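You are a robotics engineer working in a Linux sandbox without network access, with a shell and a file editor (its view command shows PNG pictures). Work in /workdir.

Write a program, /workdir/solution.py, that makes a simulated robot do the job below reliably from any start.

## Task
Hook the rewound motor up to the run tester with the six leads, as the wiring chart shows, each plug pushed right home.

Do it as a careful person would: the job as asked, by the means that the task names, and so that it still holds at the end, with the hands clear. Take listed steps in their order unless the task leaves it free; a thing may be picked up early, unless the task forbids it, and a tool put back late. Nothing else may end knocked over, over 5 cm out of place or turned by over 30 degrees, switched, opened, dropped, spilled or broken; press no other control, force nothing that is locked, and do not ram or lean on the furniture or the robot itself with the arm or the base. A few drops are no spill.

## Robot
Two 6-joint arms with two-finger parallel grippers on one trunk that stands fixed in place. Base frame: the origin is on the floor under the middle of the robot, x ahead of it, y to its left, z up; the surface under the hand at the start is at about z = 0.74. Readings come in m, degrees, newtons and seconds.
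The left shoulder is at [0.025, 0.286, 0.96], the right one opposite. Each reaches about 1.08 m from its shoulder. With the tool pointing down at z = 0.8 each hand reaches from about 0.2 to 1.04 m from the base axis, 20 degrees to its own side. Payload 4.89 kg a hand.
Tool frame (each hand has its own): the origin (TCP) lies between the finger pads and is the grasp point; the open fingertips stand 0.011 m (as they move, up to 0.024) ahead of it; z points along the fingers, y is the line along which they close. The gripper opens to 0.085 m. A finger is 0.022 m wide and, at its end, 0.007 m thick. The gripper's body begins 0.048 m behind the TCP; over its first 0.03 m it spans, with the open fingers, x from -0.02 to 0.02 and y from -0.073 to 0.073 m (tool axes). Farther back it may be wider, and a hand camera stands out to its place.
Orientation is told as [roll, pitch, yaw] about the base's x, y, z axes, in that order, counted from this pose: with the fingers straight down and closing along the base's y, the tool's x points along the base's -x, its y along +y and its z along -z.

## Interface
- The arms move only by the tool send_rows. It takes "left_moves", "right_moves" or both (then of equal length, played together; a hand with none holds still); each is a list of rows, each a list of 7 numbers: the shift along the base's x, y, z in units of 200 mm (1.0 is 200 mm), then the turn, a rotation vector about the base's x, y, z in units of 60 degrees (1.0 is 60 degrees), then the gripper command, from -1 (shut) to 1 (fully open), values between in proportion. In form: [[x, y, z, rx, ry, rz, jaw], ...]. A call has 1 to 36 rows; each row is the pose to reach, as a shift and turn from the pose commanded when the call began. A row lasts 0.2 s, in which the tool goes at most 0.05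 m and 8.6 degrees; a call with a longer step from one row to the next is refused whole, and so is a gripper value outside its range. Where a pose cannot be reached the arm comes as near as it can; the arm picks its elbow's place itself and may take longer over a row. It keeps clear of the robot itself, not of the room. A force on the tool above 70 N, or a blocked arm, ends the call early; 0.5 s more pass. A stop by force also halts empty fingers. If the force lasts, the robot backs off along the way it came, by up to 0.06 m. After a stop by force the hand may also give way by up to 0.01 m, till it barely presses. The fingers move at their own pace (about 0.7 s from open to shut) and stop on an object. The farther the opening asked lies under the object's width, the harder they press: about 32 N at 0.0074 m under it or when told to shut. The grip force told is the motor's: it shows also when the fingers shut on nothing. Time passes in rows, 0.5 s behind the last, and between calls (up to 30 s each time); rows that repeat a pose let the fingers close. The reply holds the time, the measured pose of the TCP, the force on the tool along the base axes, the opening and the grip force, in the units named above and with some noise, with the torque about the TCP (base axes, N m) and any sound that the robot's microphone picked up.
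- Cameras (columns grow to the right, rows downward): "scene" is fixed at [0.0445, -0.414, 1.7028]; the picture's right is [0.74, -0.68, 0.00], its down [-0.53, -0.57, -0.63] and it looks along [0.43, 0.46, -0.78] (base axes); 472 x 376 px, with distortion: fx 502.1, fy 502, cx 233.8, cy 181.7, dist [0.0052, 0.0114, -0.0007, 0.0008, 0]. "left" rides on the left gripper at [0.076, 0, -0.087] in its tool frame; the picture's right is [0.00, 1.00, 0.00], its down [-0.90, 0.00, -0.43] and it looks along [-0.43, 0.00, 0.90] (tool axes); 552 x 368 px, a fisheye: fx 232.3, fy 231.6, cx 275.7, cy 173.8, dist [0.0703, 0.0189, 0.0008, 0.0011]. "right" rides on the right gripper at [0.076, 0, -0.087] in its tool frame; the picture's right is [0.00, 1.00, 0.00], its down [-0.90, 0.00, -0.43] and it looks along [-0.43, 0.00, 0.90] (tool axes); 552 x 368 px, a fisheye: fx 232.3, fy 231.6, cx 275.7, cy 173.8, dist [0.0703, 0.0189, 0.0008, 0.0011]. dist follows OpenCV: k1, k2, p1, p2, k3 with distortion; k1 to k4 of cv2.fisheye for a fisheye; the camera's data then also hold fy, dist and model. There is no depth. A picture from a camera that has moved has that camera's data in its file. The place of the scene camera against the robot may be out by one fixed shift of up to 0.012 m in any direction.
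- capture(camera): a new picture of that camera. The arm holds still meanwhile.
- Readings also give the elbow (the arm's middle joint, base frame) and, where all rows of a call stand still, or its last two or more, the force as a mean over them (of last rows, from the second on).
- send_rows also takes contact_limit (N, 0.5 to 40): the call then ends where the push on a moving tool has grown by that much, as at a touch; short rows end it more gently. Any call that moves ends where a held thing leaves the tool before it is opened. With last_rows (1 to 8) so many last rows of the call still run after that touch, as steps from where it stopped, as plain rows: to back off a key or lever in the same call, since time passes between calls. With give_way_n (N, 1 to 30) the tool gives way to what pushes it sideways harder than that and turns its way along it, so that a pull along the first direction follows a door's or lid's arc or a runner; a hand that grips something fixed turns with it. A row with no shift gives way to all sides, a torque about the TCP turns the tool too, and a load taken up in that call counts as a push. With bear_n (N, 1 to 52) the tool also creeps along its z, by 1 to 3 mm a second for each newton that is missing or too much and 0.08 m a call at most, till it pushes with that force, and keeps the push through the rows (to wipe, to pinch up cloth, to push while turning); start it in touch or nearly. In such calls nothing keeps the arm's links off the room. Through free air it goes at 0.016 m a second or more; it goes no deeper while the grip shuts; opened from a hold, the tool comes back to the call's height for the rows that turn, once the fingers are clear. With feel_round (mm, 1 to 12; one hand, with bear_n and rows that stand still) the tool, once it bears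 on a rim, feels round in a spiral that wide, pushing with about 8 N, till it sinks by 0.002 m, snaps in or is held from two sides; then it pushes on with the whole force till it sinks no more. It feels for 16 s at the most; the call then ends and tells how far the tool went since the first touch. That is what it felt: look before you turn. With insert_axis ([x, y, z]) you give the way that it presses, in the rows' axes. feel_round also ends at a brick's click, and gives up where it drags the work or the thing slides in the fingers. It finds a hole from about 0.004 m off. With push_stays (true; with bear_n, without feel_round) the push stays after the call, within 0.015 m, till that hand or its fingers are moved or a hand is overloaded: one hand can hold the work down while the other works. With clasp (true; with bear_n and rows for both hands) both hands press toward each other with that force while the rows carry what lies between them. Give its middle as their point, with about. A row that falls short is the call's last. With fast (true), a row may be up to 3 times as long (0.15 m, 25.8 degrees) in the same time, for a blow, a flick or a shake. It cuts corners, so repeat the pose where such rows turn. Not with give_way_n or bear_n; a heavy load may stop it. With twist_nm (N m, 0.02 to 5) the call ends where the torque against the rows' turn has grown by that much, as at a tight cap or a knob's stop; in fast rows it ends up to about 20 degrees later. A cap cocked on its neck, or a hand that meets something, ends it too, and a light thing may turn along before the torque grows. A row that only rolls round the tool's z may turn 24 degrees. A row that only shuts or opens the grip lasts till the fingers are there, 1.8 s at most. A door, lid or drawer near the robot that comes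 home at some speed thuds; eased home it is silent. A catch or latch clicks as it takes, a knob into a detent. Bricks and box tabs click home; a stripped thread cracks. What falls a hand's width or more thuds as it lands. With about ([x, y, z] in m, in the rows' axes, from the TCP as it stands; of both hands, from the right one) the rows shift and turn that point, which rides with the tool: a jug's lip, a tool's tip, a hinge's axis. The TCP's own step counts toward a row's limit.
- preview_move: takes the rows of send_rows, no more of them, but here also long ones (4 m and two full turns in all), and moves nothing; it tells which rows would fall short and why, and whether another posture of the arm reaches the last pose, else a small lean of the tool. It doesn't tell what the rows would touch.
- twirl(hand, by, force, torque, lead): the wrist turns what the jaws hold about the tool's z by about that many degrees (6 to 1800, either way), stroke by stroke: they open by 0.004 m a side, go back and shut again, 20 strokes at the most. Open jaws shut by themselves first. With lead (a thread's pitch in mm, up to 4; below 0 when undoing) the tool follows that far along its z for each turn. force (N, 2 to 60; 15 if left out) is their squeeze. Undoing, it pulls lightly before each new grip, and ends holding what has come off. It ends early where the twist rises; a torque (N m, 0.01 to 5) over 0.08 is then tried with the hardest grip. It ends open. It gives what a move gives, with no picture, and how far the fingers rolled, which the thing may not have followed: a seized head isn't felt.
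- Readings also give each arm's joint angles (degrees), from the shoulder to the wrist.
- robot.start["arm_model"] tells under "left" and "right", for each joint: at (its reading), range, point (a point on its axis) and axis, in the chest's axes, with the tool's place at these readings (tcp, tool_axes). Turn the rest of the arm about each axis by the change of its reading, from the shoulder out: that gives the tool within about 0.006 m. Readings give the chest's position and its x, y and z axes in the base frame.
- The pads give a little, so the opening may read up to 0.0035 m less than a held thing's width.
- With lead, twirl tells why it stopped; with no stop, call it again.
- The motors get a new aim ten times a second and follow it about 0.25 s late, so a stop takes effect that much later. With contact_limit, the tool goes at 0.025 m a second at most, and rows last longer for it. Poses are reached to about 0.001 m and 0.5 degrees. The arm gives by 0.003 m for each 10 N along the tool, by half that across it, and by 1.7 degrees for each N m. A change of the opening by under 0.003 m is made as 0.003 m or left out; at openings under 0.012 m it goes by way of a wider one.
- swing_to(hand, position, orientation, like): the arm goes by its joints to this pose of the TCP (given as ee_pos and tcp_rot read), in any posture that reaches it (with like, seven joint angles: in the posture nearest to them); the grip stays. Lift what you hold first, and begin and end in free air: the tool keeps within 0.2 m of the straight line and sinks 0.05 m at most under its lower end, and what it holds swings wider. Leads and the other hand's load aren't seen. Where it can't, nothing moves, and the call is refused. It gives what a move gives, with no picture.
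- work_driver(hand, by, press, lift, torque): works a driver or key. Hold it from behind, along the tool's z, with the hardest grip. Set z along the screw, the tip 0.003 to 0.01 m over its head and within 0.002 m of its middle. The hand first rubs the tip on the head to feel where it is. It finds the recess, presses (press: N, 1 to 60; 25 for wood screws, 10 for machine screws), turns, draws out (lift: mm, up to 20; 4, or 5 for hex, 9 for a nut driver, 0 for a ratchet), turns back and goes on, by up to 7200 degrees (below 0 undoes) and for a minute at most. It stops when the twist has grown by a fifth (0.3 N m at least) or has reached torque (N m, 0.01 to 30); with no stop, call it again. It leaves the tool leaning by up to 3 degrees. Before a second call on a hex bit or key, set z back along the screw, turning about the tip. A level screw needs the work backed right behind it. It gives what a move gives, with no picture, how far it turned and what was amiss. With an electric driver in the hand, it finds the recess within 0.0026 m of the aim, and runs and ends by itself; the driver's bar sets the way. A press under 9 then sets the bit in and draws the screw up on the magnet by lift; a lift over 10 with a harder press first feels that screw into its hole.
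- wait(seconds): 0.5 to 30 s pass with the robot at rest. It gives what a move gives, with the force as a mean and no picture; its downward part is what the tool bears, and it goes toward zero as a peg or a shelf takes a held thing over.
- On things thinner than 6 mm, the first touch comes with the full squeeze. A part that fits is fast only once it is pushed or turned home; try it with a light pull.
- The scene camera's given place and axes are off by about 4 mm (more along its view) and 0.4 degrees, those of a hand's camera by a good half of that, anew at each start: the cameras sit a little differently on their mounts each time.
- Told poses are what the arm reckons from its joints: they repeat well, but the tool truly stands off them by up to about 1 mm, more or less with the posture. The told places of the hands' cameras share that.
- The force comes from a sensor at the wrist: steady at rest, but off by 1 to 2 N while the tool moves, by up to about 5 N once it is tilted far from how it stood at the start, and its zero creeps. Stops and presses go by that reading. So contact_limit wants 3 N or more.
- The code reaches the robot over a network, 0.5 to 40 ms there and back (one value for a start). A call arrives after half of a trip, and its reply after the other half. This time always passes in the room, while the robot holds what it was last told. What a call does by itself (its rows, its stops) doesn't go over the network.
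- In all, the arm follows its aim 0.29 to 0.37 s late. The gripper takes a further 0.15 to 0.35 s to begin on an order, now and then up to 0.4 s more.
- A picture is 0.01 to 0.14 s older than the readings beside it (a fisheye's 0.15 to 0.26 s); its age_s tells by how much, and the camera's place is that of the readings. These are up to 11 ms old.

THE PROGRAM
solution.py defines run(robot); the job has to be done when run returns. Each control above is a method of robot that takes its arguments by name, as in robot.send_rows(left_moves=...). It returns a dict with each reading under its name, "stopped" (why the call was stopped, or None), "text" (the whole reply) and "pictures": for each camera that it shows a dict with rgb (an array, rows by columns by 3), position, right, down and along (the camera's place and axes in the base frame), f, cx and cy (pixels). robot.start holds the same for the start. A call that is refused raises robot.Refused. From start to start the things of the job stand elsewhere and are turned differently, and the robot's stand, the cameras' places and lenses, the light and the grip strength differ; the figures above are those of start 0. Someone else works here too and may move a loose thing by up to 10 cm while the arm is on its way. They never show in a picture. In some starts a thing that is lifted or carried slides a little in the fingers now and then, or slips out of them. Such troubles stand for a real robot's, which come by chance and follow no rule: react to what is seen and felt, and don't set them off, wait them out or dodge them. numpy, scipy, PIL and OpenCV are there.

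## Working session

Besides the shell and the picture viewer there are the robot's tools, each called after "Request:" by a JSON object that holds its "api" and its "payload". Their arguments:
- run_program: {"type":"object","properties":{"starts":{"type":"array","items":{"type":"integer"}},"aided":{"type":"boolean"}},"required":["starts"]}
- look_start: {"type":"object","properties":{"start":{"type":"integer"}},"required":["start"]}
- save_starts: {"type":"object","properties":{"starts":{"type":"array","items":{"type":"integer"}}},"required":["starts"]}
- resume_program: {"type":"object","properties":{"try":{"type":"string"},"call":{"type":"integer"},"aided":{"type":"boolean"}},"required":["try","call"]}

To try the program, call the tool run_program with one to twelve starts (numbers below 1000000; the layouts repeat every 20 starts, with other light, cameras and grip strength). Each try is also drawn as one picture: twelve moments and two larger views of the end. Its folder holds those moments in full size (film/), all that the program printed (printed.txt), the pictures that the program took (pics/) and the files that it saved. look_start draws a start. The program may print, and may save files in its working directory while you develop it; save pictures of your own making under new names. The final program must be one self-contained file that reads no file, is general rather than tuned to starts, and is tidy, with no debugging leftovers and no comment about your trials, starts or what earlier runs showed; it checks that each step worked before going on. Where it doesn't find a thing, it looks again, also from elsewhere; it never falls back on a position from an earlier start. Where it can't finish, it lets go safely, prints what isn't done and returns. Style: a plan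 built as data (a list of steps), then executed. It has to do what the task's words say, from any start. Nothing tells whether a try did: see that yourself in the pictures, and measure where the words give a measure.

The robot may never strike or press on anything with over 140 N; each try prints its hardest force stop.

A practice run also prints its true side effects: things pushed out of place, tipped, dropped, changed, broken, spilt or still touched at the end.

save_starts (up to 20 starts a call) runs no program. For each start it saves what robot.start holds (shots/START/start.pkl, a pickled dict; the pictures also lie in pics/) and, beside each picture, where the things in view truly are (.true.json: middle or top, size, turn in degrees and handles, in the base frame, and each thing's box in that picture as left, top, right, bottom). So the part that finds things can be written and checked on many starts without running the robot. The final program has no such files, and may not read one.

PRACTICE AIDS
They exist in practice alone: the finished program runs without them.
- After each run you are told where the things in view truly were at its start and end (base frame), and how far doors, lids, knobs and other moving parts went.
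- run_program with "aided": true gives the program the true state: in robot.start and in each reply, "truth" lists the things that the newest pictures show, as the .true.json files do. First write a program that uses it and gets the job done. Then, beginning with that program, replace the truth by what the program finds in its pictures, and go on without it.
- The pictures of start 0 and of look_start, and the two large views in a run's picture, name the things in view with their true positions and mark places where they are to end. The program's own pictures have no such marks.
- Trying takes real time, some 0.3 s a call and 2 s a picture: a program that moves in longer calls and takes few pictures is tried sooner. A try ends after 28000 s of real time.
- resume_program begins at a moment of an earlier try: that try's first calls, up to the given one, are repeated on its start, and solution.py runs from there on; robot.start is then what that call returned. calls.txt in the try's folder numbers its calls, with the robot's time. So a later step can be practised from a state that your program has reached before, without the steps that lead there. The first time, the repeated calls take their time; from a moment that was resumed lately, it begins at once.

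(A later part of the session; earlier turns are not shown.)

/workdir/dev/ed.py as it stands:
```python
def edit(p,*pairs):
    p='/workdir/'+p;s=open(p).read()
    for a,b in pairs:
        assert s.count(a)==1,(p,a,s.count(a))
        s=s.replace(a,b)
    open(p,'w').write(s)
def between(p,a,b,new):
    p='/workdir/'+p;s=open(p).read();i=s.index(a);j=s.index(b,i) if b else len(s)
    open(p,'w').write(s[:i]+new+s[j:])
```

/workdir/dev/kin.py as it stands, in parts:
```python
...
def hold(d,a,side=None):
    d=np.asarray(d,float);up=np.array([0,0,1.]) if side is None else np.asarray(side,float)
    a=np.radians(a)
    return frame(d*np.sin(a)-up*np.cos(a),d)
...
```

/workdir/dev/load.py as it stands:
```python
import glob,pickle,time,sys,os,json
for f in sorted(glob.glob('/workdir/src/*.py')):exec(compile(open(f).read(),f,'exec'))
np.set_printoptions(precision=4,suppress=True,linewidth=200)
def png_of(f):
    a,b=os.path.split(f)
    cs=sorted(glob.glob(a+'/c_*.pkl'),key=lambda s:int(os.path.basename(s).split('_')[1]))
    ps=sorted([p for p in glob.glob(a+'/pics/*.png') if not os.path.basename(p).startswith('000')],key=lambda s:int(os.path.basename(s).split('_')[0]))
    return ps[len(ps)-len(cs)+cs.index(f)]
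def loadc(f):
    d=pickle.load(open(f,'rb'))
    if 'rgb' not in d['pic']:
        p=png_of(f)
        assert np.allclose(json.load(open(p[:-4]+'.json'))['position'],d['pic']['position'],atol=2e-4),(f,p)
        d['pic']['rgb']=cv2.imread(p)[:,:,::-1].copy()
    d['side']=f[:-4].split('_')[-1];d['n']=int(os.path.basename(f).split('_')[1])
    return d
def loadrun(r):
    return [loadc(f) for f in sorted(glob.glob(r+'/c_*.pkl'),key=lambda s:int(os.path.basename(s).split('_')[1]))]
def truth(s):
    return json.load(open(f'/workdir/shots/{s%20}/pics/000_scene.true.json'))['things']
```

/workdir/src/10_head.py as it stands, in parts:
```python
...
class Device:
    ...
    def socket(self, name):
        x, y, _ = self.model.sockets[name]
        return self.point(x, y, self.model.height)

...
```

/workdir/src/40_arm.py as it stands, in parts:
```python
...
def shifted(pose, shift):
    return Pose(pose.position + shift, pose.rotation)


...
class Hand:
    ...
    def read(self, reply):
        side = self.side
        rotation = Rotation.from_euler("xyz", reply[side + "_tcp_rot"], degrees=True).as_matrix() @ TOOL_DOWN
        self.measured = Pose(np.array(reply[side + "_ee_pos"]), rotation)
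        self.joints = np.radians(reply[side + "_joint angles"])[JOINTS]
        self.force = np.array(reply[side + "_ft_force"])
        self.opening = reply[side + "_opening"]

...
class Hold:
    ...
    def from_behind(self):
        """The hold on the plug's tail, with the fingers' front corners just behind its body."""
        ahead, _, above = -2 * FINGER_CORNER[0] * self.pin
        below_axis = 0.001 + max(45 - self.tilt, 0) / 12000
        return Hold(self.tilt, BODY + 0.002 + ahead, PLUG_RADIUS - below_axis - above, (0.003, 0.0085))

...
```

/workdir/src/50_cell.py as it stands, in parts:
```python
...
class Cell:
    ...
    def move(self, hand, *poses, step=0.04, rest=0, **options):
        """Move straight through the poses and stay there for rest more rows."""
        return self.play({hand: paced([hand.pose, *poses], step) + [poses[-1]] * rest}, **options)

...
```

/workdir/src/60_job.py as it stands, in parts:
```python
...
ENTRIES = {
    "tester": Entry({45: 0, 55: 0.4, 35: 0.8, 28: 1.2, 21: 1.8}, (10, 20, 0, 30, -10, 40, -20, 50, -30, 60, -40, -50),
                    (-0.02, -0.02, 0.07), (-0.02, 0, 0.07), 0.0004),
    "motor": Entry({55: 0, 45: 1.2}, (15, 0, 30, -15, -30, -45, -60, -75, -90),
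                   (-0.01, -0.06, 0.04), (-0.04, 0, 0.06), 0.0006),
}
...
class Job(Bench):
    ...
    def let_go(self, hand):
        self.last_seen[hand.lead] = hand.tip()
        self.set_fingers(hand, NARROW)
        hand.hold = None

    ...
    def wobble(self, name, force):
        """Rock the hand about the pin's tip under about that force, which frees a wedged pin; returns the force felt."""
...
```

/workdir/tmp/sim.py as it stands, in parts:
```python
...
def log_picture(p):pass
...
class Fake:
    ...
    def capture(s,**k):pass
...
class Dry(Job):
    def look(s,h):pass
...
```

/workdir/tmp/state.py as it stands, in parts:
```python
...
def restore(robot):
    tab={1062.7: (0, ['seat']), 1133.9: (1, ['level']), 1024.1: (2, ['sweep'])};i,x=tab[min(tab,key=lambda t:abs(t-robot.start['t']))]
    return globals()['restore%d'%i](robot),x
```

```bash
cd /workdir && sed -n 1,320p src/60_job.py
```

```text
# ---------------------------------------------------------------- handling the leads

GRIP_BACK = 0.020       # how far behind its front a plug is taken
STANDOFF = 0.035        # how far before its socket a pin stops for a last look
HOVER = 0.005           # and from how far it feels for the hole
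HANG = 0.58             # the height of the hand from which a lead hangs clear of the bench
SPAN = 0.44             # how far from one plug the other may lie with the cord still slack
SNAG = 6.5              # the rise in pull, in newtons, that tells of a caught cord
AWKWARD = 2.5           # the cost of a grasp from which the plug is first moved to a better place
BRINK = 0.15            # how far in front of the devices the strip along the bench's edge begins
SKEWS = (0, 10, -10, 20, -20, 30, -30, 40, -40)
STARTED = 0.0095        # the depth short of which a pin that won't go on is wedged
WOBBLE = 3              # degrees that the hand rocks to free it
# For each device: how the fingers may lean on the plug and the hand be spun about the pin, best first; from where
# the hand comes to the socket; which way it leaves; and how far the arm yields there for each newton along the pin.
Entry = namedtuple("Entry", "tilts spins approach retreat give")
ENTRIES = {
    "tester": Entry({45: 0, 55: 0.4, 35: 0.8, 28: 1.2, 21: 1.8}, (10, 20, 0, 30, -10, 40, -20, 50, -30, 60, -40, -50),
                    (-0.02, -0.02, 0.07), (-0.02, 0, 0.07), 0.0004),
    "motor": Entry({55: 0, 45: 1.2}, (15, 0, 30, -15, -30, -45, -60, -75, -90),
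                   (-0.01, -0.06, 0.04), (-0.04, 0, 0.06), 0.0006),
}

# A way to hold a plug for its socket, with the last joint's angle there; and a way to take a lying plug so.
Option = namedtuple("Option", "cost hold spin roll")
Grasp = namedtuple("Grasp", "cost plug option skew opening pose")


class Job(Bench):
    """The right hand plugs the leads in; the left one holds the tester and fetches what lies too far off."""

    def __init__(self, robot):
        super().__init__(robot)
        self.worker, self.helper = self.hands["right"], self.hands["left"]
        self.braced = self.doubted = False
        self.failed_grasps = []
        self.failed_entries = Counter()
        self.troubles = 0
        self.aim = dict.fromkeys(MODELS, 0.0)

    # ------------------------------------------------------------ choosing

    def options(self, name, socket):
        """For each lean of the fingers, the best way for the working hand to enter the socket."""
        hand, device, entry, options = self.worker, self.devices[name], ENTRIES[name], []
        for tilt, tilt_cost in entry.tilts.items():
            hold, ways = Hold(tilt, GRIP_BACK), []
            for rank, spin in enumerate(entry.spins):
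                before = hold.entering(device, socket, spin, -STANDOFF)
                poses = [hold.entering(device, socket, spin, PIN), hold.from_behind().entering(device, socket, spin, PIN),
                         before, shifted(before, entry.approach)]
                room = self.room_at(hand, *poses, shifted(poses[1], entry.retreat), fingers=False)
                if room > 0:
                    joints = [hand.arm.inverse(pose) for pose in poses]
                    cost = tilt_cost + 0.15 * rank + 100 * max(0.012 - room, 0) + 0.7 * self.failed_entries[socket, tilt]
                    ways.append(Option(cost + max(9 - min(map(hand.arm.slack, joints)), 0) / 3, hold, spin, joints[0][5]))
            options += sorted(ways, key=lambda way: way.cost)[:1]
        if not options:
            raise Setback("the socket is out of reach")
        return options

    def best_grasp(self, hand, plugs, options, flat=None, skews=SKEWS):
        """The best way for the hand to take one of the plugs, or None."""
        best, brink = None, self.middle()[0] - BRINK
        for skew, option, plug in product(skews, options, plugs):
            inland = max(min(plug.centre[0], brink) - min(other.centre[0] for other in plugs), 0)
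            cost, opening = option.cost + (skew / 25) ** 2 - min(40 * inland, 1.2), NARROW + 0.0003 * abs(skew)
            if best and cost >= best.cost:
                continue
            clutter, aside = flat.clutter(plug, option.hold, skew, opening) if flat else (0, 0)
            pose = option.hold.lying(plug, skew, aside)
            room = self.room_at(hand, pose, shifted(pose, 0.06 * UP))
            if room < 0.003:
                continue
            joints = hand.arm.inverse(pose)
            cost += abs(joints[5] - option.roll) / 6 + max(22 - hand.arm.slack(joints), 0) / 6
            cost += 120 * max(0.014 - room, 0) + 8 * clutter + max(52 - np.degrees(joints[2]), 0) / 6
            cost += sum(2 for failed in self.failed_grasps if len(paced([failed, pose], 0.006, 7)) == 1)
            if not best or cost < best.cost:
                best = Grasp(cost, plug, option, skew, opening, pose)
        return best

    def free_spot(self, lead, xs, ys, best):
        """The spot of that range where a plug of the lead would lie free and handy, its pin to the right."""
        free, hold = self.free_bench(lead), Hold(max(ENTRIES["motor"].tilts), GRIP_BACK)
        outlet = self.devices["tester"].socket(LEADS[lead].tester)

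        def cost(offset):
            spot = self.middle() + (*offset, PLUG_RADIUS)
            gap = GROUND.read(free, spot + np.outer((-0.01, 0.02), heading(90))).min()
            room = self.room_at(self.worker, hold.lying(Plug(None, spot, -90, 1)))
            return (max(0.05 - gap, 0) + 2 * max(np.linalg.norm(spot - outlet) - SPAN, 0) + max(0.03 - room, 0)
                    + 0.15 * np.linalg.norm(np.subtract(offset, best)) + max(0.42 - spot[0], 0) * (spot[1] < -0.3))

        offset = min(product(np.arange(*xs, 0.015), np.arange(*ys, 0.015)), key=cost)
        log("spot", np.array(offset), round(cost(offset), 3))
        return Plug(LEADS[lead].colour, self.middle() + (*offset, PLUG_RADIUS), -90, 0.76)

    def right_spot(self, lead):
        return self.free_spot(lead, (-0.175, -0.07), (-0.49, -0.39), (-0.13, -0.45))

    def front_spot(self, lead):
        return self.free_spot(lead, (-0.215, -0.16), (-0.05, 0.09), (-0.2, 0.04))

    def aloft(self, position, roll):
        """A pose for carrying a plug level, with the wrist turned well to the side of its stop that roll lies on."""
        hand = self.worker
        return Pose(position, facing(bearing(hand.arm.outward(position)) + 22 * np.sign(roll), min(hand.hold.tilt, 36)))

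    def dips(self, hand):
        """Lines of poses that lift a plug off the bench and tip its pin down, so that crossing cords slide off."""
        start, azimuth = hand.pose, hand.hold.azimuth(hand.pose.rotation)
        inland = np.clip(self.middle()[0] - BRINK - start.position[0], 0, 0.04)
        for dip, x in product((33, 17, 0), (inland, 0, -0.025)):
            yield [shifted(start, 0.02 * UP), Pose(start.position + (x, 0, 0.06), facing(azimuth, hand.hold.tilt - dip))]

    def hoists(self, over, roll):
        """Lines of poses that lift the lead till it hangs free and then take it to over."""
        hand, start = self.worker, self.worker.pose
        for pull, straight, extra in product((0, 0.06, 0.12, 0.2, 0.3), (0.19, 0.08), (0, 360, -360)):
            inwards = pull * unit((over - start.position) * (1, 1, 0))
            top = self.aloft(np.r_[start.position[:2], over[2]] + inwards, roll)
            yaw = wrap(hand.hold.azimuth(top.rotation) - hand.hold.azimuth(start.rotation)) + extra
            if abs(yaw) < 340:
                yield [*turning([start.position + straight * UP + inwards / 3, top.position],
                                start.rotation, top.rotation, yaw),
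                       *(self.aloft(top.position + (over - top.position) * share, roll) for share in (0.25, 0.5, 0.75, 1))]

    def descents(self, way, roll, goal):
        """Lines of poses that set the hanging plug down and draw its cord out along the way to the goal."""
        hand = self.worker
        down, drawn = (self.aloft(hand.pose.position + shift, roll) for shift in (-0.06 * UP, 0.06 * way - 0.09 * UP))
        for power, bow in product((1, 3, 0.5), (0, 0.04, 0.08)):
            line = []
            for share in np.linspace(0, 1, 9):
                position = drawn.position + (goal.position - drawn.position) * share + np.sin(np.pi * share) * bow * heading(0)
                line.append(between(self.aloft(position, roll), Pose(position, goal.rotation), share ** power))
            yield [down, *line]

    def arches(self, hand, lead, goal):
        """Lines of poses that take a plug from the bench round the front of the tester to the goal over the motor."""
        start, hold = hand.pose, hand.hold
        outlet, motor = self.devices["tester"].socket(LEADS[lead].tester), self.devices["motor"]
        azimuth = hold.azimuth(goal.rotation)
        level = facing(azimuth, hold.tilt)
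        clockwise = (azimuth - hold.azimuth(start.rotation) - 90) % 360 - 270
        for rise, out, yaw in product((0, 0.03, -0.03), (0, 0.05, -0.05), (clockwise, clockwise + 360, clockwise - 360)):
            lifted = start.position + 0.1 * UP
            front = outlet + (-0.17 - out, -0.03, 0.29 + rise)
            beside = motor.origin + (-0.10 - out, -0.14, 0.32 + rise)
            if abs(yaw) < 330:
                yield [between(start, shifted(start, 0.1 * UP), 0.5), *turning([lifted, front], start.rotation, level, yaw),
                       *turning([front, beside], level, goal.rotation, 0), shifted(goal, ENTRIES["motor"].approach), goal]

    def bracing_pose(self, socket, busy):
        """The helping hand's pose on the tester's top, clear of the working hand at the busy poses."""
        hand, tester = self.helper, self.devices["tester"]
        others = np.vstack([self.worker.arm.balls(self.worker.arm.inverse(pose)) for pose in busy])
        _, _, _, _, top = tester.model.boxes[0]
        ways = []
        for lean, x, aside, azimuth in product((0, 12, 24, 34), (0.07, 0.095), (0, 0.03, 0.06), (120, 90, 150, 60)):
            spot = tester.point(x, 0.5 * tester.model.sockets[socket][1] + aside, top)
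            rotation = turn(np.radians(lean) * np.cross(hand.arm.outward(spot), UP)) @ facing(azimuth, 0)
            pose = Pose(spot - rotation[:, 2] * FINGER_CORNER[2], rotation)
            cost = lean / 20 + 15 * aside + 10 * (x - 0.07)
            if not ways or cost < min(way[0] for way in ways):
                room = self.room_at(hand, pose, shifted(pose, 0.06 * UP), others=others, fingers=False, cords=True)
                if room > -0.012:
                    cost += max(20 - hand.arm.slack(hand.arm.inverse(pose)), 0) / 15
                    ways.append((cost + 150 * max(0.012 - room, 0), pose))
        if not ways:
            raise Setback("the tester cannot be held")
        log("brace cost", round(min(way[0] for way in ways), 2))
        return min(ways, key=lambda way: way[0])[1]

    # ------------------------------------------------------------ taking up, carrying and putting down

    def lower(self, hand, pose):
        """Lower the fingertips until they touch; returns how far above the pose that was."""
        self.move(hand, shifted(pose, 0.016 * UP), step=0.02, rest=1)
        self.move(hand, shifted(pose, -0.006 * UP), step=0.003, contact_limit=4)
        return hand.measured.position[2] - pose.position[2]

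    def rise(self, hand):
        self.move(hand, shifted(hand.pose, 0.06 * UP), step=0.02, rest=1)
        hand.pose = hand.measured

    def close_grasp(self, hand, lead, options, limit):
        """The best way to take a plug of the lead as a close look shows it; None if its cost is over the limit."""
        limit -= 1.2 * self.troubles
        grasp = self.best_grasp(hand, self.loose[lead], options)
        for _ in range(3):
            log("far cost", hand.side, grasp and round(grasp.cost - grasp.option.cost, 2))
            if not grasp or grasp.cost - grasp.option.cost > limit:
                return None
            expected = self.last_seen[lead] = grasp.plug.centre
            flat = self.inspect(hand, expected, grasp.plug.azimuth + grasp.skew)
            grasp = self.best_grasp(hand, self.note_plugs(lead, flat), options, flat)
            if grasp and np.linalg.norm(grasp.plug.centre - expected) < 0.06:
                log("grasp", hand.side, round(grasp.cost, 2), grasp.plug.centre[:2], round(grasp.plug.azimuth), "tilt", grasp.option.hold.tilt,
                    "spin", grasp.option.spin, "skew", grasp.skew, flat.clutter(grasp.plug, grasp.option.hold, grasp.skew, grasp.opening))
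                return grasp if grasp.cost - grasp.option.cost < limit + 2.5 else None
            grasp = grasp or self.best_grasp(hand, self.loose[lead], options)
        return None

    def make_room(self, hand, grasp):
        """Spread the fingers to sweep aside what they have come down on."""
        hand.set_opening(grasp.opening + 0.012)
        self.move(hand, shifted(hand.pose, -0.001 * UP), rest=3)
        self.move(hand, shifted(grasp.pose, 0.02 * UP), step=0.02)
        self.set_fingers(hand, grasp.opening)

    def level(self, hand):
        """Touch the held pin to the bench where it ought to be, which raises one that was taken nose down."""
        tip = hand.tip() - (PLUG_RADIUS - PIN_RADIUS) * UP
        rotation = facing(hand.hold.azimuth(hand.pose.rotation), hand.hold.tilt - 20)
        touching = Pose(tip - rotation @ hand.hold.tip, rotation)
        if self.room_at(hand, touching) > 0.003:
            self.move(hand, shifted(hand.pose, 0.015 * UP), shifted(touching, 0.015 * UP), touching, step=0.008, rest=2)
            log_picture(self.look(hand))

    def pick(self, hand, lead, grasp):
        """Lower the fingers to the bench round a plug or a cord and shut them on it."""
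        self.failed_grasps.append(grasp.pose)
        hand.set_opening(grasp.opening)
        self.travel({hand: shifted(grasp.pose, 0.06 * UP)}, rest=1)
        height = self.lower(hand, grasp.pose)
        log("touch", round(height * 1000, 1))
        if height > 0.003:
            self.set_fingers(hand, grasp.opening - 0.0055)
            height = self.lower(hand, grasp.pose)
            log("touch", round(height * 1000, 1))
        if height >= 0.0035:
            self.make_room(hand, grasp)
            height = self.lower(hand, grasp.pose)
            log("touch after sweep", round(height * 1000, 1))
        hand.hold, hand.lead = grasp.option.hold, lead
        if height < 0.0035:
            self.move(hand, shifted(hand.pose, 0.0008 * UP))
            self.set_fingers(hand, 0)
        if height >= 0.0035 or not hand.holding():
            self.let_go(hand)
            self.rise(hand)
            raise Setback("the fingers did not get the lead")
        self.failed_grasps.pop()
        hand.way_back, hand.idle = [hand.pose], hand.force
        self.loose[lead] = [plug for plug in self.loose[lead] if plug is not grasp.plug]
        self.lying[LEADS[lead].colour][:] = False
        log_picture(self.look(hand))

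    def carry(self, hand, line, stretch=3, step=0.033, rest=0):
        """Follow the line with a lead, a stretch of rows at a time, as long as it stays held and its cord is free."""
        rows = paced([hand.pose, *line], step) + [line[-1]] * rest
        for first in range(0, len(rows), stretch):
            pull, part = hand.force, rows[first:first + stretch]
            reply = self.play({hand: part})
            if not hand.holding() or "left the tool" in reply["text"]:
                raise Setback("the lead slipped out of the fingers")
            if reply["stopped"] or max(np.linalg.norm(hand.force - pull), np.linalg.norm(hand.force - hand.idle) / 2.5) > SNAG:
                raise Setback("the cord is caught")
            if np.linalg.norm(hand.measured.position - part[-1].position) > 0.012:
                raise Setback("the %s hand did not arrive" % hand.side)
            hand.way_back += part

    def put_down(self, hand, pose):
        """Lay the held plug on the bench at the pose and let go of it."""
        self.lower(hand, pose)
        self.move(hand, shifted(hand.pose, 0.001 * UP))
        azimuth = hand.hold.azimuth(hand.pose.rotation)
        centre = hand.tip() - (PIN + BODY / 2) * heading(azimuth)
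        self.loose[hand.lead].insert(0, Plug(LEADS[hand.lead].colour, np.r_[centre[:2], GROUND.z], azimuth, 0.76))
        self.let_go(hand)
        self.rise(hand)

    def release(self, hand):
        """Lay what the hand holds on the bench right below it; where there is no room for that, just let go."""
        position, rotation = hand.pose
        lowest = min((rotation @ (FINGER_CORNER * (side, 1, 1)))[2] for side in (1, -1))
        below = Pose(np.r_[position[:2], TABLE - min(lowest, (rotation @ hand.hold.tip)[2])], rotation)
        if hand.holding() and self.room_at(hand, hand.pose, below, cords=True) > 0:
            self.put_down(hand, below)
        else:
            self.let_go(hand)
            self.rise(hand)

    def take_back(self, hand):
        """Carry the held plug back the way it came and put it down."""
        rest, *way = hand.way_back
        self.move(hand, hand.pose, *way[::-1], step=0.03)
        self.move(hand, *self.clearest(hand, self.routes(hand, shifted(rest, 0.03 * UP), TABLE)), step=0.03)
        if hand.holding():
            self.put_down(hand, rest)

    def let_go(self, hand):
        self.last_seen[hand.lead] = hand.tip()
        self.set_fingers(hand, NARROW)
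        hand.hold = None

    def bring_out(self, lead):
        """With either hand, move a plug of the lead to the open bench; returns False if no plug can be taken."""
        offers = []
        for hand in self.hands.values():
            place = self.right_spot(lead) if hand is self.worker and self.plugged_ends(lead) else self.front_spot(lead)
            holds = [Hold(tilt, GRIP_BACK) for tilt in (35, 20, 5, 50)]
            options = [Option(0.2 * rank, hold, 0, hand.arm.inverse(hold.lying(place))[5])
                       for rank, hold in enumerate(holds) if self.room_at(hand, hold.lying(place)) > 0]
            grasp = self.best_grasp(hand, self.loose[lead], options)
            offers += [(grasp.cost, hand, place, options)] if grasp else []
        if not offers:
            return False
        _, hand, place, options = min(offers, key=lambda offer: offer[0])
        grasp = self.close_grasp(hand, lead, options, AWKWARD + 2.4)
        if not grasp:
            return False
        self.pick(hand, lead, grasp)
        self.loose[lead] = []
        goal = hand.hold.lying(place)
        self.carry(hand, self.clearest(hand, self.dips(hand)))
```

```bash
cd /workdir && sed -n 320,620p src/60_job.py; cat tmp/x.py; cat dev/e12.py; cat dev/build.sh
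```

```text
        self.carry(hand, self.clearest(hand, self.dips(hand)))
        self.carry(hand, self.clearest(hand, self.routes(hand, shifted(goal, 0.05 * UP), TABLE + 0.12)))
        self.put_down(hand, goal)
        return True

    def cord_grasp(self, lead):
        """A hand and a way for it to take the lead by a bare stretch of its cord."""
        options = [Option(tilt / 20, Hold(tilt, BODY / 2, widths=(0.001, 0.0135)), 0, 0) for tilt in (4, 20)]
        tried = [(pose.position, 0.02) for pose in self.failed_grasps]
        for _ in range(5):
            spot = self.bare_cord(lead, tried)
            if spot is None:
                break
            tried.append((spot, 0.05))
            viewer = self.viewer(spot, 180)
            if viewer:
                flat = self.inspect(viewer, spot, 180)
                cords = [cord._replace(azimuth=cord.azimuth + half) for cord in flat.cords(LEADS[lead].colour)
                         if np.linalg.norm(cord.centre - spot) < 0.06
                         and all(np.linalg.norm(cord.centre - plug.centre) > 0.03 for plug in self.loose[lead])
                         for half in (0, 180)][:12]
                for hand in (self.worker, self.helper):
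                    grasp = self.best_grasp(hand, cords, options, flat, skews=(0, 25, -25, 50, -50))
                    log("cord", hand.side, spot, len(cords), grasp and (round(grasp.cost, 2), grasp.skew, grasp.plug))
                    if grasp and grasp.cost < 7:
                        self.park(self.other(hand))
                        return hand, grasp
        raise Setback("no part of the lead can be taken")

    def drag(self, hand, position):
        """Draw a held cord towards the position for as long as it follows easily."""
        turned = wrap(bearing(hand.pose.position - position) - hand.hold.azimuth(hand.pose.rotation))
        goal = Pose(position, yawed(hand.pose.rotation, np.clip(turned, -20, 20)))
        rows = paced([hand.pose, *self.clearest(hand, self.routes(hand, goal, TABLE + 0.1))], 0.01)
        if self.play({hand: rows}, contact_limit=5)["stopped"]:
            self.move(hand, shifted(hand.pose, 0.03 * unit(hand.force - hand.idle)), step=0.02)

    def tow(self, lead):
        """Take the lead by its cord and draw it out, so that a plug comes to lie on the open bench."""
        hand, grasp = self.cord_grasp(lead)
        self.pick(hand, lead, grasp)
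        self.loose[lead] = []
        front = self.middle() + (-0.17, -0.1, 0.1)
        if hand is self.worker and not self.plugged_ends(lead):
            roll = hand.joints[5]
            self.lay_out(lead, roll, self.aloft(front, roll))
        else:
            spot = (self.right_spot(lead) if hand is self.worker else self.front_spot(lead)).centre
            inwards = 0.07 * unit((front - spot) * (1, 1, 0))
            self.drag(hand, spot + inwards + 0.22 * UP)
            self.drag(hand, np.r_[hand.pose.position[:2], TABLE + 0.08] + inwards)
        self.release(hand)

    def lay_out(self, lead, roll, goal):
        """Hang the lead from the hand, lay its free end down on the right, and go on to the goal."""
        hand, place = self.worker, self.right_spot(lead)
        way = unit((goal.position - place.centre) * (1, 1, 0))
        self.carry(hand, self.clearest(hand, self.dips(hand)))
        over = place.centre - 0.04 * way + 0.025 * hand.arm.outward(place.centre) + (HANG - PLUG_RADIUS) * UP
        line = self.clearest(hand, self.hoists(over, roll))
        self.loose[lead] = []
        self.carry(hand, line[:-4])
        self.carry(hand, line[-4:], stretch=36, step=0.025, rest=6)
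        log_picture(self.robot.capture(camera="scene"))
        self.carry(hand, self.clearest(hand, self.descents(way, roll, goal)), stretch=36, step=0.03, rest=1)
        self.loose[lead] = [place]

    def resting_pose(self, roll):
        """Where the plug held before the tester could be put down."""
        hand = self.worker
        poses = (hand.hold.lying(Plug(None, hand.tip() + (-out, -0.03, 0), side * np.sign(roll), 1))
                 for out in (0.04, 0.01) for side in (60, 90, 30))
        return max(poses, key=lambda pose: min(self.room_at(hand, pose, shifted(pose, 0.06 * UP)), 0.02))

    # ------------------------------------------------------------ plugging in

    def brace(self, socket, busy):
        """Hold the tester down with the helping hand."""
        hand, pose = self.helper, self.bracing_pose(socket, busy)
        hand.set_opening(0)
        self.travel({hand: shifted(pose, 0.06 * UP)}, height=TABLE + 0.26, rest=1)
        self.braced = True
        height = self.lower(hand, pose)
        log("brace touch", round(height * 1000, 1))
        if not -0.005 < height < 0.012:
            raise Setback("the tester's top is not where it should be")
        self.play({hand: [hand.pose] * 4}, bear_n=50, push_stays=True, insert_axis=(-UP).tolist())

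    def unbrace(self):
        if self.braced:
            self.braced = False
            self.rise(self.helper)
            self.helper.set_opening(NARROW)

    def depth(self, name, socket):
        device = self.devices[name]
        return (self.worker.tip() - device.socket(socket)) @ device.inward

    def press(self, name, socket, force):
        """Push the pin on, a little at a time, until the plug snaps home or the push reaches that force."""
        hand, inward = self.worker, self.devices[name].inward
        for _ in range(16):
            missing = force - (hand.idle - hand.force) @ inward
            log("   tip", ((hand.tip() - self.devices[name].socket(socket)) @ self.devices[name].axes * 1000).round(1), round(force - missing, 1))
            too_deep = self.depth(name, socket) > PIN + 0.004 + 0.0002 * force
            if self.snapped or missing < 1.5 or too_deep or not hand.holding():
                break
            self.play({hand: [shifted(hand.pose, min(0.0035, ENTRIES[name].give * missing + 0.0004) * inward)]})
        self.play({hand: [hand.measured]})

    def wobble(self, name, force):
        """Rock the hand about the pin's tip under about that force, which frees a wedged pin; returns the force felt."""
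        hand, device = self.worker, self.devices[name]
        upright, tip = hand.measured.rotation, hand.tip() + ENTRIES[name].give * force * device.inward
        leans = (np.radians(WOBBLE) * heading(phase)[:2] @ device.face_axes for phase in range(0, 720, 60))
        rotations = [*(turn(lean) @ upright for lean in leans), upright]
        self.play({hand: [Pose(tip - rotation @ hand.hold.tip, rotation) for rotation in rotations]})
        push = (hand.idle - hand.force) @ device.inward
        self.play({hand: [hand.measured]})
        log("   WOBBLE", round(force, 1), round(push, 1))
        return push

    def sticks(self, name):
        """Whether the pin holds against a light pull, as it does only in a hole."""
        hand, inward = self.worker, self.devices[name].inward
        self.play({hand: [shifted(hand.pose, -0.003 * inward)] * 2})
        pull = (hand.force - hand.idle) @ inward
        log("   pull", round(pull, 1))
        self.play({hand: [hand.measured]})
        return pull > 2

    def ease(self, name):
        """Yield to the force on the tool until the hand stands where it is told to."""
        hand = self.worker
        for _ in range(4):
            if np.linalg.norm(hand.force - hand.idle) > 4:
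                self.play({hand: [shifted(hand.pose, 0.6 * ENTRIES[name].give * (hand.force - hand.idle))]})
        hand.pose = hand.measured

    def seat(self, name, socket, force):
        """The snap sounds a little before a plug is home, so rock it on until a firm push gets it no deeper."""
        firm = 0.87 * force
        for _ in range(4):
            before = self.depth(name, socket)
            push = self.wobble(name, force)
            log("   SEAT", round(before * 1000, 1), round(self.depth(name, socket) * 1000, 1))
            if self.depth(name, socket) < before + 0.0007:
                if push > firm:
                    break
                force *= 1.25

    def regrip(self, hold):
        """Let go of a plug that sticks in its socket and take it again with that hold."""
        hand, tip = self.worker, self.worker.tip()
        self.set_fingers(hand, 0.018)
        hand.pose = hand.measured
        self.move(hand, Pose(tip - hand.pose.rotation @ hold.tip, hand.pose.rotation), step=0.01, rest=1)
        hand.hold = hold
        self.set_fingers(hand, 0)

    def start_pin(self, name, socket, spin):
        """Feel for the hole and push the pin part of the way in; returns whether it is in the hole."""
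        hand, device = self.worker, self.devices[name]
        across = device.face_axes[0]
        self.snapped = False
        self.move(hand, shifted(hand.hold.entering(device, socket, spin, -HOVER), self.aim[name] * across),
                  step=0.012, rest=2)
        hand.idle = hand.force
        log_picture(self.look(hand))
        reply = self.play({hand: [hand.pose] * 2}, bear_n=10, feel_round=5, insert_axis=device.inward.tolist())
        self.ease(name)
        if "sank" not in reply["text"] and self.depth(name, socket) < 0.007:
            return False
        offset = (hand.tip() - device.socket(socket)) @ across
        self.press(name, socket, 15)
        for _ in range(2):
            if not self.snapped and self.depth(name, socket) < STARTED:
                self.wobble(name, 14)
        if self.snapped or (0.007 < self.depth(name, socket) < PIN + 0.008 and self.sticks(name)):
            self.aim[name] += 0.5 * (np.clip(offset, -0.002, 0.002) - self.aim[name])
            return True
        return False

    def drive_home(self, name, socket):
        """Push a started plug home from behind its body; failing that, take it by its body again."""
        hand = self.worker
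        body, tail = hand.hold, hand.hold.from_behind()
        for _ in range(3):
            self.regrip(tail)
            if hand.holding():
                break
            change = 0.004 if hand.opening > tail.widths[0] else -0.004
            tail = Hold(tail.tilt, tail.back + change, tail.lift, tail.widths)
        for force in (26, 36, 48):
            if not self.snapped and hand.holding():
                self.press(name, socket, force)
            if not self.snapped and hand.holding() and self.depth(name, socket) < PIN + 0.008:
                self.wobble(name, 0.7 * force)
            if self.snapped:
                self.seat(name, socket, 0.9 * force)
                return
        self.regrip(body)

    def insert(self, name, socket, spin):
        """Push the held plug home and let go of it, or draw it back out."""
        hand, device = self.worker, self.devices[name]
        started = self.start_pin(name, socket, spin)
        if started:
            self.drive_home(name, socket)
        if not self.snapped:
            log_picture(self.look(hand))
            for _ in range(3 * started):
                self.wobble(name, -12)
            self.move(hand, shifted(hand.pose, -0.025 * device.inward), step=0.006, rest=1)
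            hand.pose = hand.measured
            raise Setback("the plug did not go home")
        self.plugged.add((name, socket))
        self.troubles = 0
        self.let_go(hand)
        hand.pose = hand.measured
        self.move(hand, shifted(hand.pose, ENTRIES[name].retreat), step=0.02, rest=1)
        hand.pose = hand.measured
        log_picture(self.look(hand))

    def take(self, lead, name, socket):
        """Take a loose plug of the lead in a hold that suits the socket, after moving it to a better place if need be."""
        options = self.options(name, socket)
        for _ in range(4):
            found = self.loose[lead] or self.search(lead)
            grasp = self.close_grasp(self.worker, lead, options, AWKWARD)
            if grasp:
                self.pick(self.worker, lead, grasp)
                if any(self.failed_entries[socket, tilt] for tilt in ENTRIES[name].tilts):
                    self.level(self.worker)
                self.failed_entries[socket, grasp.option.hold.tilt] += 1
                return grasp.option
            if self.loose[lead] or not found:
                log("BRING OUT")
                if not self.bring_out(lead):
                    log("TOW")
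                    self.tow(lead)
                self.troubles = 0
        raise Setback("no plug of the lead can be taken")

    def plug_tester(self, lead):
        """Push one plug of the lead home in the tester, and leave the other lying handy on the right."""
        hand, socket = self.worker, LEADS[lead].tester
        if ("tester", socket) in self.plugged:
            return
        doubted, self.doubted = self.doubted, False
        if doubted:
            self.check(hand, "tester")
        _, hold, spin, roll = self.take(lead, "tester", socket)

        def at(depth):
            return hold.entering(self.devices["tester"], socket, spin, depth)

        self.lay_out(lead, roll, shifted(at(-STANDOFF), ENTRIES["tester"].approach))
        rest = self.resting_pose(roll)
        hand.way_back = [rest, hand.pose]
        if not self.correct(hand, "tester") and not doubted:
            self.doubted = True
            raise Setback("the tester is not where it was")
        self.carry(hand, [at(-STANDOFF)], stretch=36, step=0.025)
        self.brace(socket, [at(-STANDOFF), at(PIN)])
        hand.pose = hand.measured
        self.correct(hand, "tester")
        self.insert("tester", socket, spin)
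        self.unbrace()

    def plug_motor(self, lead):
        """Take the lead's other plug round to the motor and push it home there."""
        hand, socket = self.worker, LEADS[lead].motor
        if ("motor", socket) in self.plugged:
            return
        if not self.plugged_ends(lead):
            raise Setback("its other end is not in the tester")
        self.check(self.helper, "motor")
        _, hold, spin, _ = self.take(lead, "motor", socket)
        before = hold.entering(self.devices["motor"], socket, spin, -STANDOFF)
        self.carry(hand, self.clearest(hand, self.arches(hand, lead, before)), rest=2)
        hand.pose = hand.measured
        self.insert("motor", socket, spin)

    def recover(self):
        """After a setback: take the helping hand off the tester, and take any held plug back and put it down."""
        self.troubles = (self.troubles + 1) % 6
        self.unbrace()
        for hand in self.hands.values():
            if hand.holding():
                with suppress(Setback):
                    self.take_back(hand)
            if hand.hold:
                self.release(hand)

    def withdraw(self):
        for hand in self.hands.values():
            self.park(hand)
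def run(robot):
    j,(what,)=restore(robot);h=j.worker;d=j.devices['motor']
    h.hold=h.hold.from_behind();h.lead='first white';h.idle=np.array([-1.2,.2,1.2]);S=d.socket('P1');hold=h.hold
    def tr(tag):
        r=j.robot.capture(camera='right');T=r['truth'];T=T['things'] if isinstance(T,dict) else T
        P=[t for t in T if 'white plug' in str(t.get('name'))]
        P=sorted(P,key=lambda t:np.linalg.norm(np.array(t['centre'])-S))[:1]
        print(tag,[(p['centre'],p.get('tilt'),p.get('foot_top_z')) for p in P],((h.measured.position+h.measured.rotation@hold.tip-S)@d.axes*1000).round(1),(h.force-h.idle).round(1),h.opening)
    tr('start');j.wobble('motor',15.5);tr('wobbled')
    j.let_go(h);tr('let go');h.pose=h.measured;p=h.pose
    for s in(.15,.3,.5,.75,1):
        j.move(h,shifted(p,s*np.array(ENTRIES['motor'].retreat)),step=.02,rest=1);tr('off %g'%s)
def rep(j,name,socket,tag):
    h=j.worker;d=j.devices[name]
    print(tag,((h.tip()-d.socket(socket))@d.axes*1000).round(1),(h.force-h.idle).round(0),'SNAP' if j.snapped else '',round(h.opening*1000,1),_N[2])
def about(h,pose,rv):
    tip=pose.position+pose.rotation@h.hold.tip;R=turn(rv)@pose.rotation
    return Pose(tip-R@h.hold.tip,R)
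#!/bin/sh
cd /workdir; cat src/*.py dev/hooks.py "$@" > solution.py; python -m py_compile solution.py && wc -l solution.py
```

```bash
cd /workdir && cat runs/037*/printed.txt | tail -12; ls runs/037*/pics | head -30; cat dev/pm.py | head -30
```

```text
start [([0.738, 0.123, 0.902], 1, [0.875, 0.929])] [  0.7   0.2 -13.7] [-2.3 -1.2  0.3] 0.0061
wobbled [([0.737, 0.123, 0.902], 1, [0.875, 0.929])] [  1.4   0.4 -14.1] [-0.1 -0.1 -0.4] 0.0061
let go [([0.738, 0.122, 0.902], 1, [0.875, 0.929])] [  1.3   0.4 -14.3] [-0.6 -0.1 -1.7] 0.0207
off 0.15 [([0.738, 0.122, 0.902], 1, [0.875, 0.929])] [-4.3  2.3 -6.2] [-1.5 -0.1 -4. ] 0.0207
off 0.3 [([0.738, 0.122, 0.902], 1, [0.875, 0.929])] [-10.1   3.1   2.4] [-0.7  0.4 -4.7] 0.0207
off 0.5 [([0.737, 0.122, 0.902], 1, [0.875, 0.929])] [-17.    5.   16.1] [ 0.1 -0.1 -0.7] 0.0207
off 0.75 [([0.737, 0.122, 0.902], 1, [0.875, 0.929])] [-27.    7.2  30.6] [ 0.3  0.2 -0.3] 0.0207
off 1 [([0.737, 0.122, 0.902], 1, [0.875, 0.929])] [-37.2   9.9  46.1] [ 0.5  0.4 -0.8] 0.0207
792_right.json
792_right.png
795_right.json
795_right.png
797_right.json
797_right.png
799_right.json
799_right.png
801_right.json
801_right.png
803_right.json
803_right.png
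805_right.json
805_right.png
807_right.json
807_right.png
# montage of program pictures: pm.py cols scale [crop=x0,y0,x1,y1] run:n,n,n ...
exec(open('/workdir/dev/load.py').read())
cols=int(sys.argv[1]);sc=float(sys.argv[2]);ims=[];crop=None
for a in sys.argv[3:]:
    if a.startswith('crop='):crop=[int(v) for v in a[5:].split(',')];continue
    r,ns=a.split(':')
    for n in ns.split(','):
        f=glob.glob(f'/workdir/runs/{r}/c_{int(n):03d}_*.pkl')[0];im=loadc(f)['pic']['rgb'][:,:,::-1]
        c=np.zeros((376,552,3),np.uint8);c[:im.shape[0],:im.shape[1]]=im
        if crop:c=c[crop[1]:crop[3],crop[0]:crop[2]]
        c=cv2.resize(c,None,fx=sc,fy=sc,interpolation=cv2.INTER_CUBIC)
        cv2.putText(c,r[4:].replace('start','s')+' c'+n,(5,16),0,.5,(255,0,255),2);ims.append(c)
while len(ims)%cols: ims.append(ims[0]*0)
cv2.imwrite('/workdir/tmp/m.png',np.vstack([np.hstack(ims[i:i+cols]) for i in range(0,len(ims),cols)]))
```

```bash
cd /workdir && python dev/pm.py 2 1.5 037_start41:797,799,801,803 2>&1 | tail -3
```

```text
    f=glob.glob(f'/workdir/runs/{r}/c_{int(n):03d}_*.pkl')[0];im=loadc(f)['pic']['rgb'][:,:,::-1]
      ~~~~~~~~~~~~~~~~~~~~~~~~~~~~~~~~~~~~~~~~~~~~~~~~~~~~^^^
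IndexError: list index out of range
```

View /workdir/tmp/m.png

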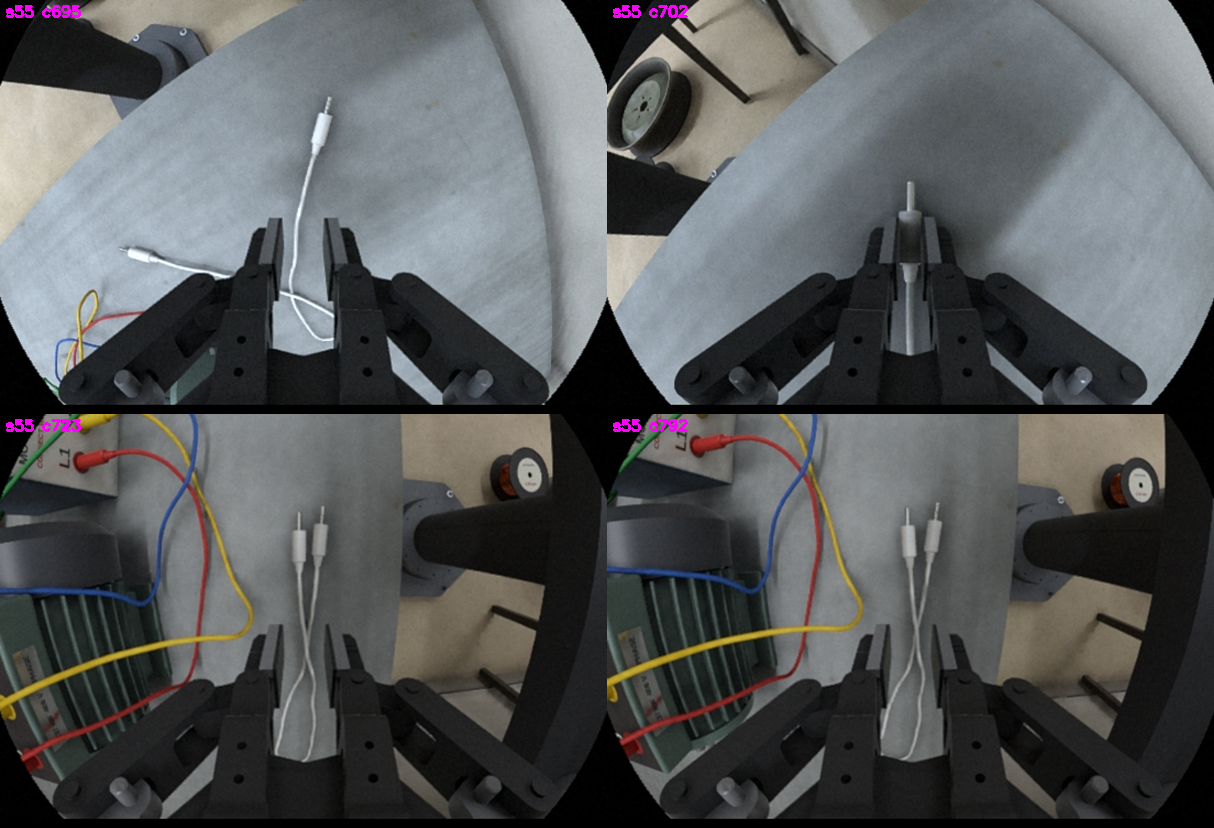

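```bash
cd /workdir && cat > dev/pp.py <<'E'
# montage of png pictures: pp.py cols scale [crop=..] file...
import sys,cv2,numpy as np,os
cols=int(sys.argv[1]);sc=float(sys.argv[2]);ims=[];crop=None
for a in sys.argv[3:]:
    if a.startswith('crop='):crop=[int(v) for v in a[5:].split(',')];continue
    im=cv2.imread(a);c=np.zeros((max(376,im.shape[0]),max(552,im.shape[1]),3),np.uint8);c[:im.shape[0],:im.shape[1]]=im
    if crop:c=c[crop[1]:crop[3],crop[0]:crop[2]]
    c=cv2.resize(c,None,fx=sc,fy=sc,interpolation=cv2.INTER_CUBIC)
    cv2.putText(c,os.path.basename(a)[:-4],(5,16),0,.5,(255,0,255),2);ims.append(c)
while len(ims)%cols: ims.append(ims[0]*0)
cv2.imwrite('/workdir/tmp/m.png',np.vstack([np.hstack(ims[i:i+cols]) for i in range(0,len(ims),cols)]))
E
P=$(ls -d runs/037*)/pics; python dev/pp.py 2 1.7 crop=76,60,476,368 $P/797_right.png $P/799_right.png $P/801_right.png $P/803_right.png
```

```text
(no output)
```

View /workdir/tmp/m.png

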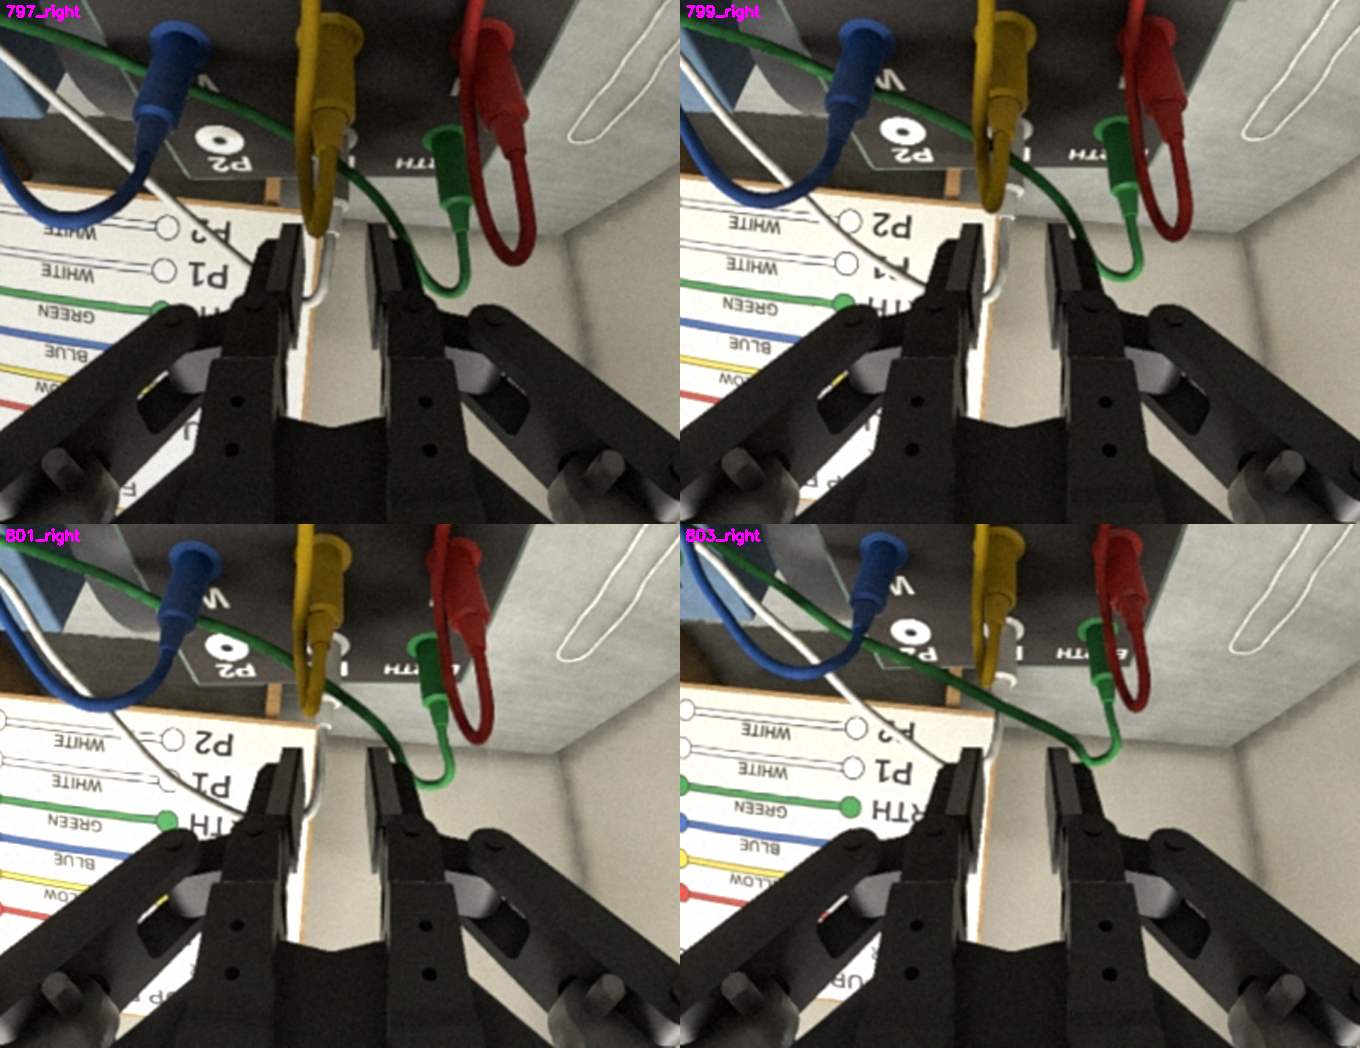

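```bash
cd /workdir
python - <<'E'
exec(open('/workdir/dev/ed.py').read())
edit('src/60_job.py',("""        self.troubles = 0
        self.let_go(hand)
        hand.pose = hand.measured
        self.move(hand, shifted(hand.pose, ENTRIES[name].retreat), step=0.02, rest=1)
        hand.pose = hand.measured
        log_picture(self.look(hand))
""","""        self.troubles = 0
        self.leave(name)
"""),
("""    def insert(self, name, socket, spin):
""","""    def leave(self, name):
        \"\"\"Let go of a seated plug and slip out sideways first, for its cord may hang over a finger.\"\"\"
        hand = self.worker
        aside = -hand.measured.rotation @ (0.022 * hand.hold.under + 0.005 * hand.hold.pin)
        self.let_go(hand)
        hand.pose = hand.measured
        self.move(hand, shifted(hand.pose, aside), shifted(hand.pose, ENTRIES[name].retreat), step=0.008, rest=1)
        hand.pose = hand.measured
        log_picture(self.look(hand))

    def insert(self, name, socket, spin):
"""))
E
cat > tmp/x.py <<'E'
def run(robot):
    j,(what,)=restore(robot);h=j.worker;d=j.devices['motor']
    h.hold=h.hold.from_behind();h.lead='first white';h.idle=np.array([-1.2,.2,1.2]);S=d.socket('P1');hold=h.hold
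    def tr(tag):
        r=j.robot.capture(camera='right');T=r['truth'];T=T['things'] if isinstance(T,dict) else T
        P=[t for t in T if 'white plug' in str(t.get('name'))]
        P=sorted(P,key=lambda t:np.linalg.norm(np.array(t['centre'])-S))[:1]
        print(tag,[(p['centre'],p.get('tilt'),p.get('foot_top_z')) for p in P],((h.measured.position+h.measured.rotation@hold.tip-S)@d.axes*1000).round(1),(h.force-h.idle).round(1),h.opening)
    tr('start');j.wobble('motor',15.5);tr('wobbled')
    aside = -h.measured.rotation @ (0.022 * h.hold.under + 0.005 * h.hold.pin)
    j.let_go(h);tr('let go');h.pose=h.measured;p=h.pose;R=np.array(ENTRIES['motor'].retreat)
    for s in(.33*aside,.66*aside,aside,aside+.2*(R-aside),aside+.4*(R-aside),aside+.7*(R-aside),R):
        j.move(h,shifted(p,s),step=.02,rest=1);tr('off')
E
sh dev/build.sh tmp/state.py dev/e12.py tmp/x.py
```

```text
1849 solution.py
```

Request:
{"api": "resume_program", "payload": {"try": "031_start41", "call": 733, "aided": true}}

```text
start 41: the program ran to its end; ended at 1076 s after 20 calls; force stops 0; side effects: none; picture: runs/038_start41/film.png
truly, at the start (base frame, m): red lead middle [0.537, -0.189, 0.742]; red plug middle [0.558, -0.043, 0.746], turned 174.0 degrees; red plug middle [0.597, -0.047, 0.746], turned -14.0 degrees; yellow lead middle [0.479, 0.18, 0.742]; yellow plug middle [0.515, 0.033, 0.746], turned 6.0 degrees; yellow plug middle [0.476, 0.029, 0.746], turned -173.0 degrees; blue lead middle [0.788, -0.326, 0.742]; blue plug middle [0.674, -0.426, 0.746], turned -57.0 degrees; blue plug middle [0.652, -0.393, 0.746], turned 125.0 degrees; green lead middle [0.598, 0.224, 0.742]; green plug middle [0.591, 0.073, 0.746], turned -11.0 degrees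; green plug middle [0.551, 0.08, 0.746], turned 170.0 degrees; white lead middle [0.536, -0.231, 0.744]; white plug middle [0.46, -0.098, 0.746], turned -156.0 degrees; white plug middle [0.49, -0.092, 0.746], turned -156.0 degrees; white lead middle [0.764, 0.405, 0.742]
truly, at the end (base frame, m): red lead middle [0.622, 0.092, 0.822]; red plug middle [0.654, -0.054, 0.792], turned 93.0 degrees; red plug middle [0.683, 0.153, 0.902], turned 15.0 degrees; yellow lead middle [0.624, 0.054, 0.814]; yellow plug middle [0.656, -0.09, 0.792], turned 93.0 degrees; yellow plug middle [0.692, 0.112, 0.902], turned -20.0 degrees; blue lead middle [0.673, -0.055, 0.869]; blue plug middle [0.702, 0.071, 0.902], turned 14.0 degrees; blue plug middle [0.658, -0.126, 0.792], turned 92.0 degrees; green lead middle [0.679, -0.005, 0.874]; green plug middle [0.728, 0.163, 0.902], turned 13.0 degrees; green plug middle [0.66, -0.162, 0.792], turned 93.0 degrees; white lead middle [0.684, -0.04, 0.872]; white plug middle [0.737, 0.122, 0.902], turned -2.0 degrees; white plug middle [0.662, -0.198, 0.792], turned 93.0 degrees; white lead middle [0.764, 0.405, 0.742]
start [([0.738, 0.123, 0.902], 1, [0.875, 0.929])] [  0.7   0.2 -13.7] [-2.3 -1.2  0.3] 0.0061
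wobbled [([0.737, 0.123, 0.902], 1, [0.875, 0.929])] [  1.4   0.4 -14.1] [-0.1 -0.1 -0.4] 0.0061
let go [([0.738, 0.122, 0.902], 1, [0.875, 0.929])] [  1.3   0.4 -14.3] [-0.6 -0.1 -1.7] 0.0207
off [([0.738, 0.122, 0.902], 1, [0.875, 0.929])] [ -5.4   0.8 -12.8] [-0.2  0.4 -0.6] 0.0207
off [([0.737, 0.122, 0.902], 1, [0.875, 0.929])] [-12.4   1.  -11.8] [ 0.7 -0.1 -0.4] 0.0207
off [([0.737, 0.122, 0.902], 1, [0.875, 0.929])] [-20.3   0.9  -9.8] [ 0.5  0.5 -0.3] 0.0207
off [([0.737, 0.122, 0.902], 1, [0.875, 0.929])] [-23.6   2.9   0.7] [ 0.3  0.2 -0.7] 0.0207
off [([0.737, 0.122, 0.902], 1, [0.875, 0.929])] [-27.1   4.3  12.3] [ 0.  1. -1.] 0.0207
off [([0.737, 0.122, 0.902], 1, [0.875, 0.929])] [-31.9   6.5  28.6] [-0.3  0.6 -0.9] 0.0207
off [([0.737, 0.122, 0.902], 1, [0.875, 0.929])] [-36.8   9.8  46.3] [ 0.8  0.4 -0.6] 0.0207
```

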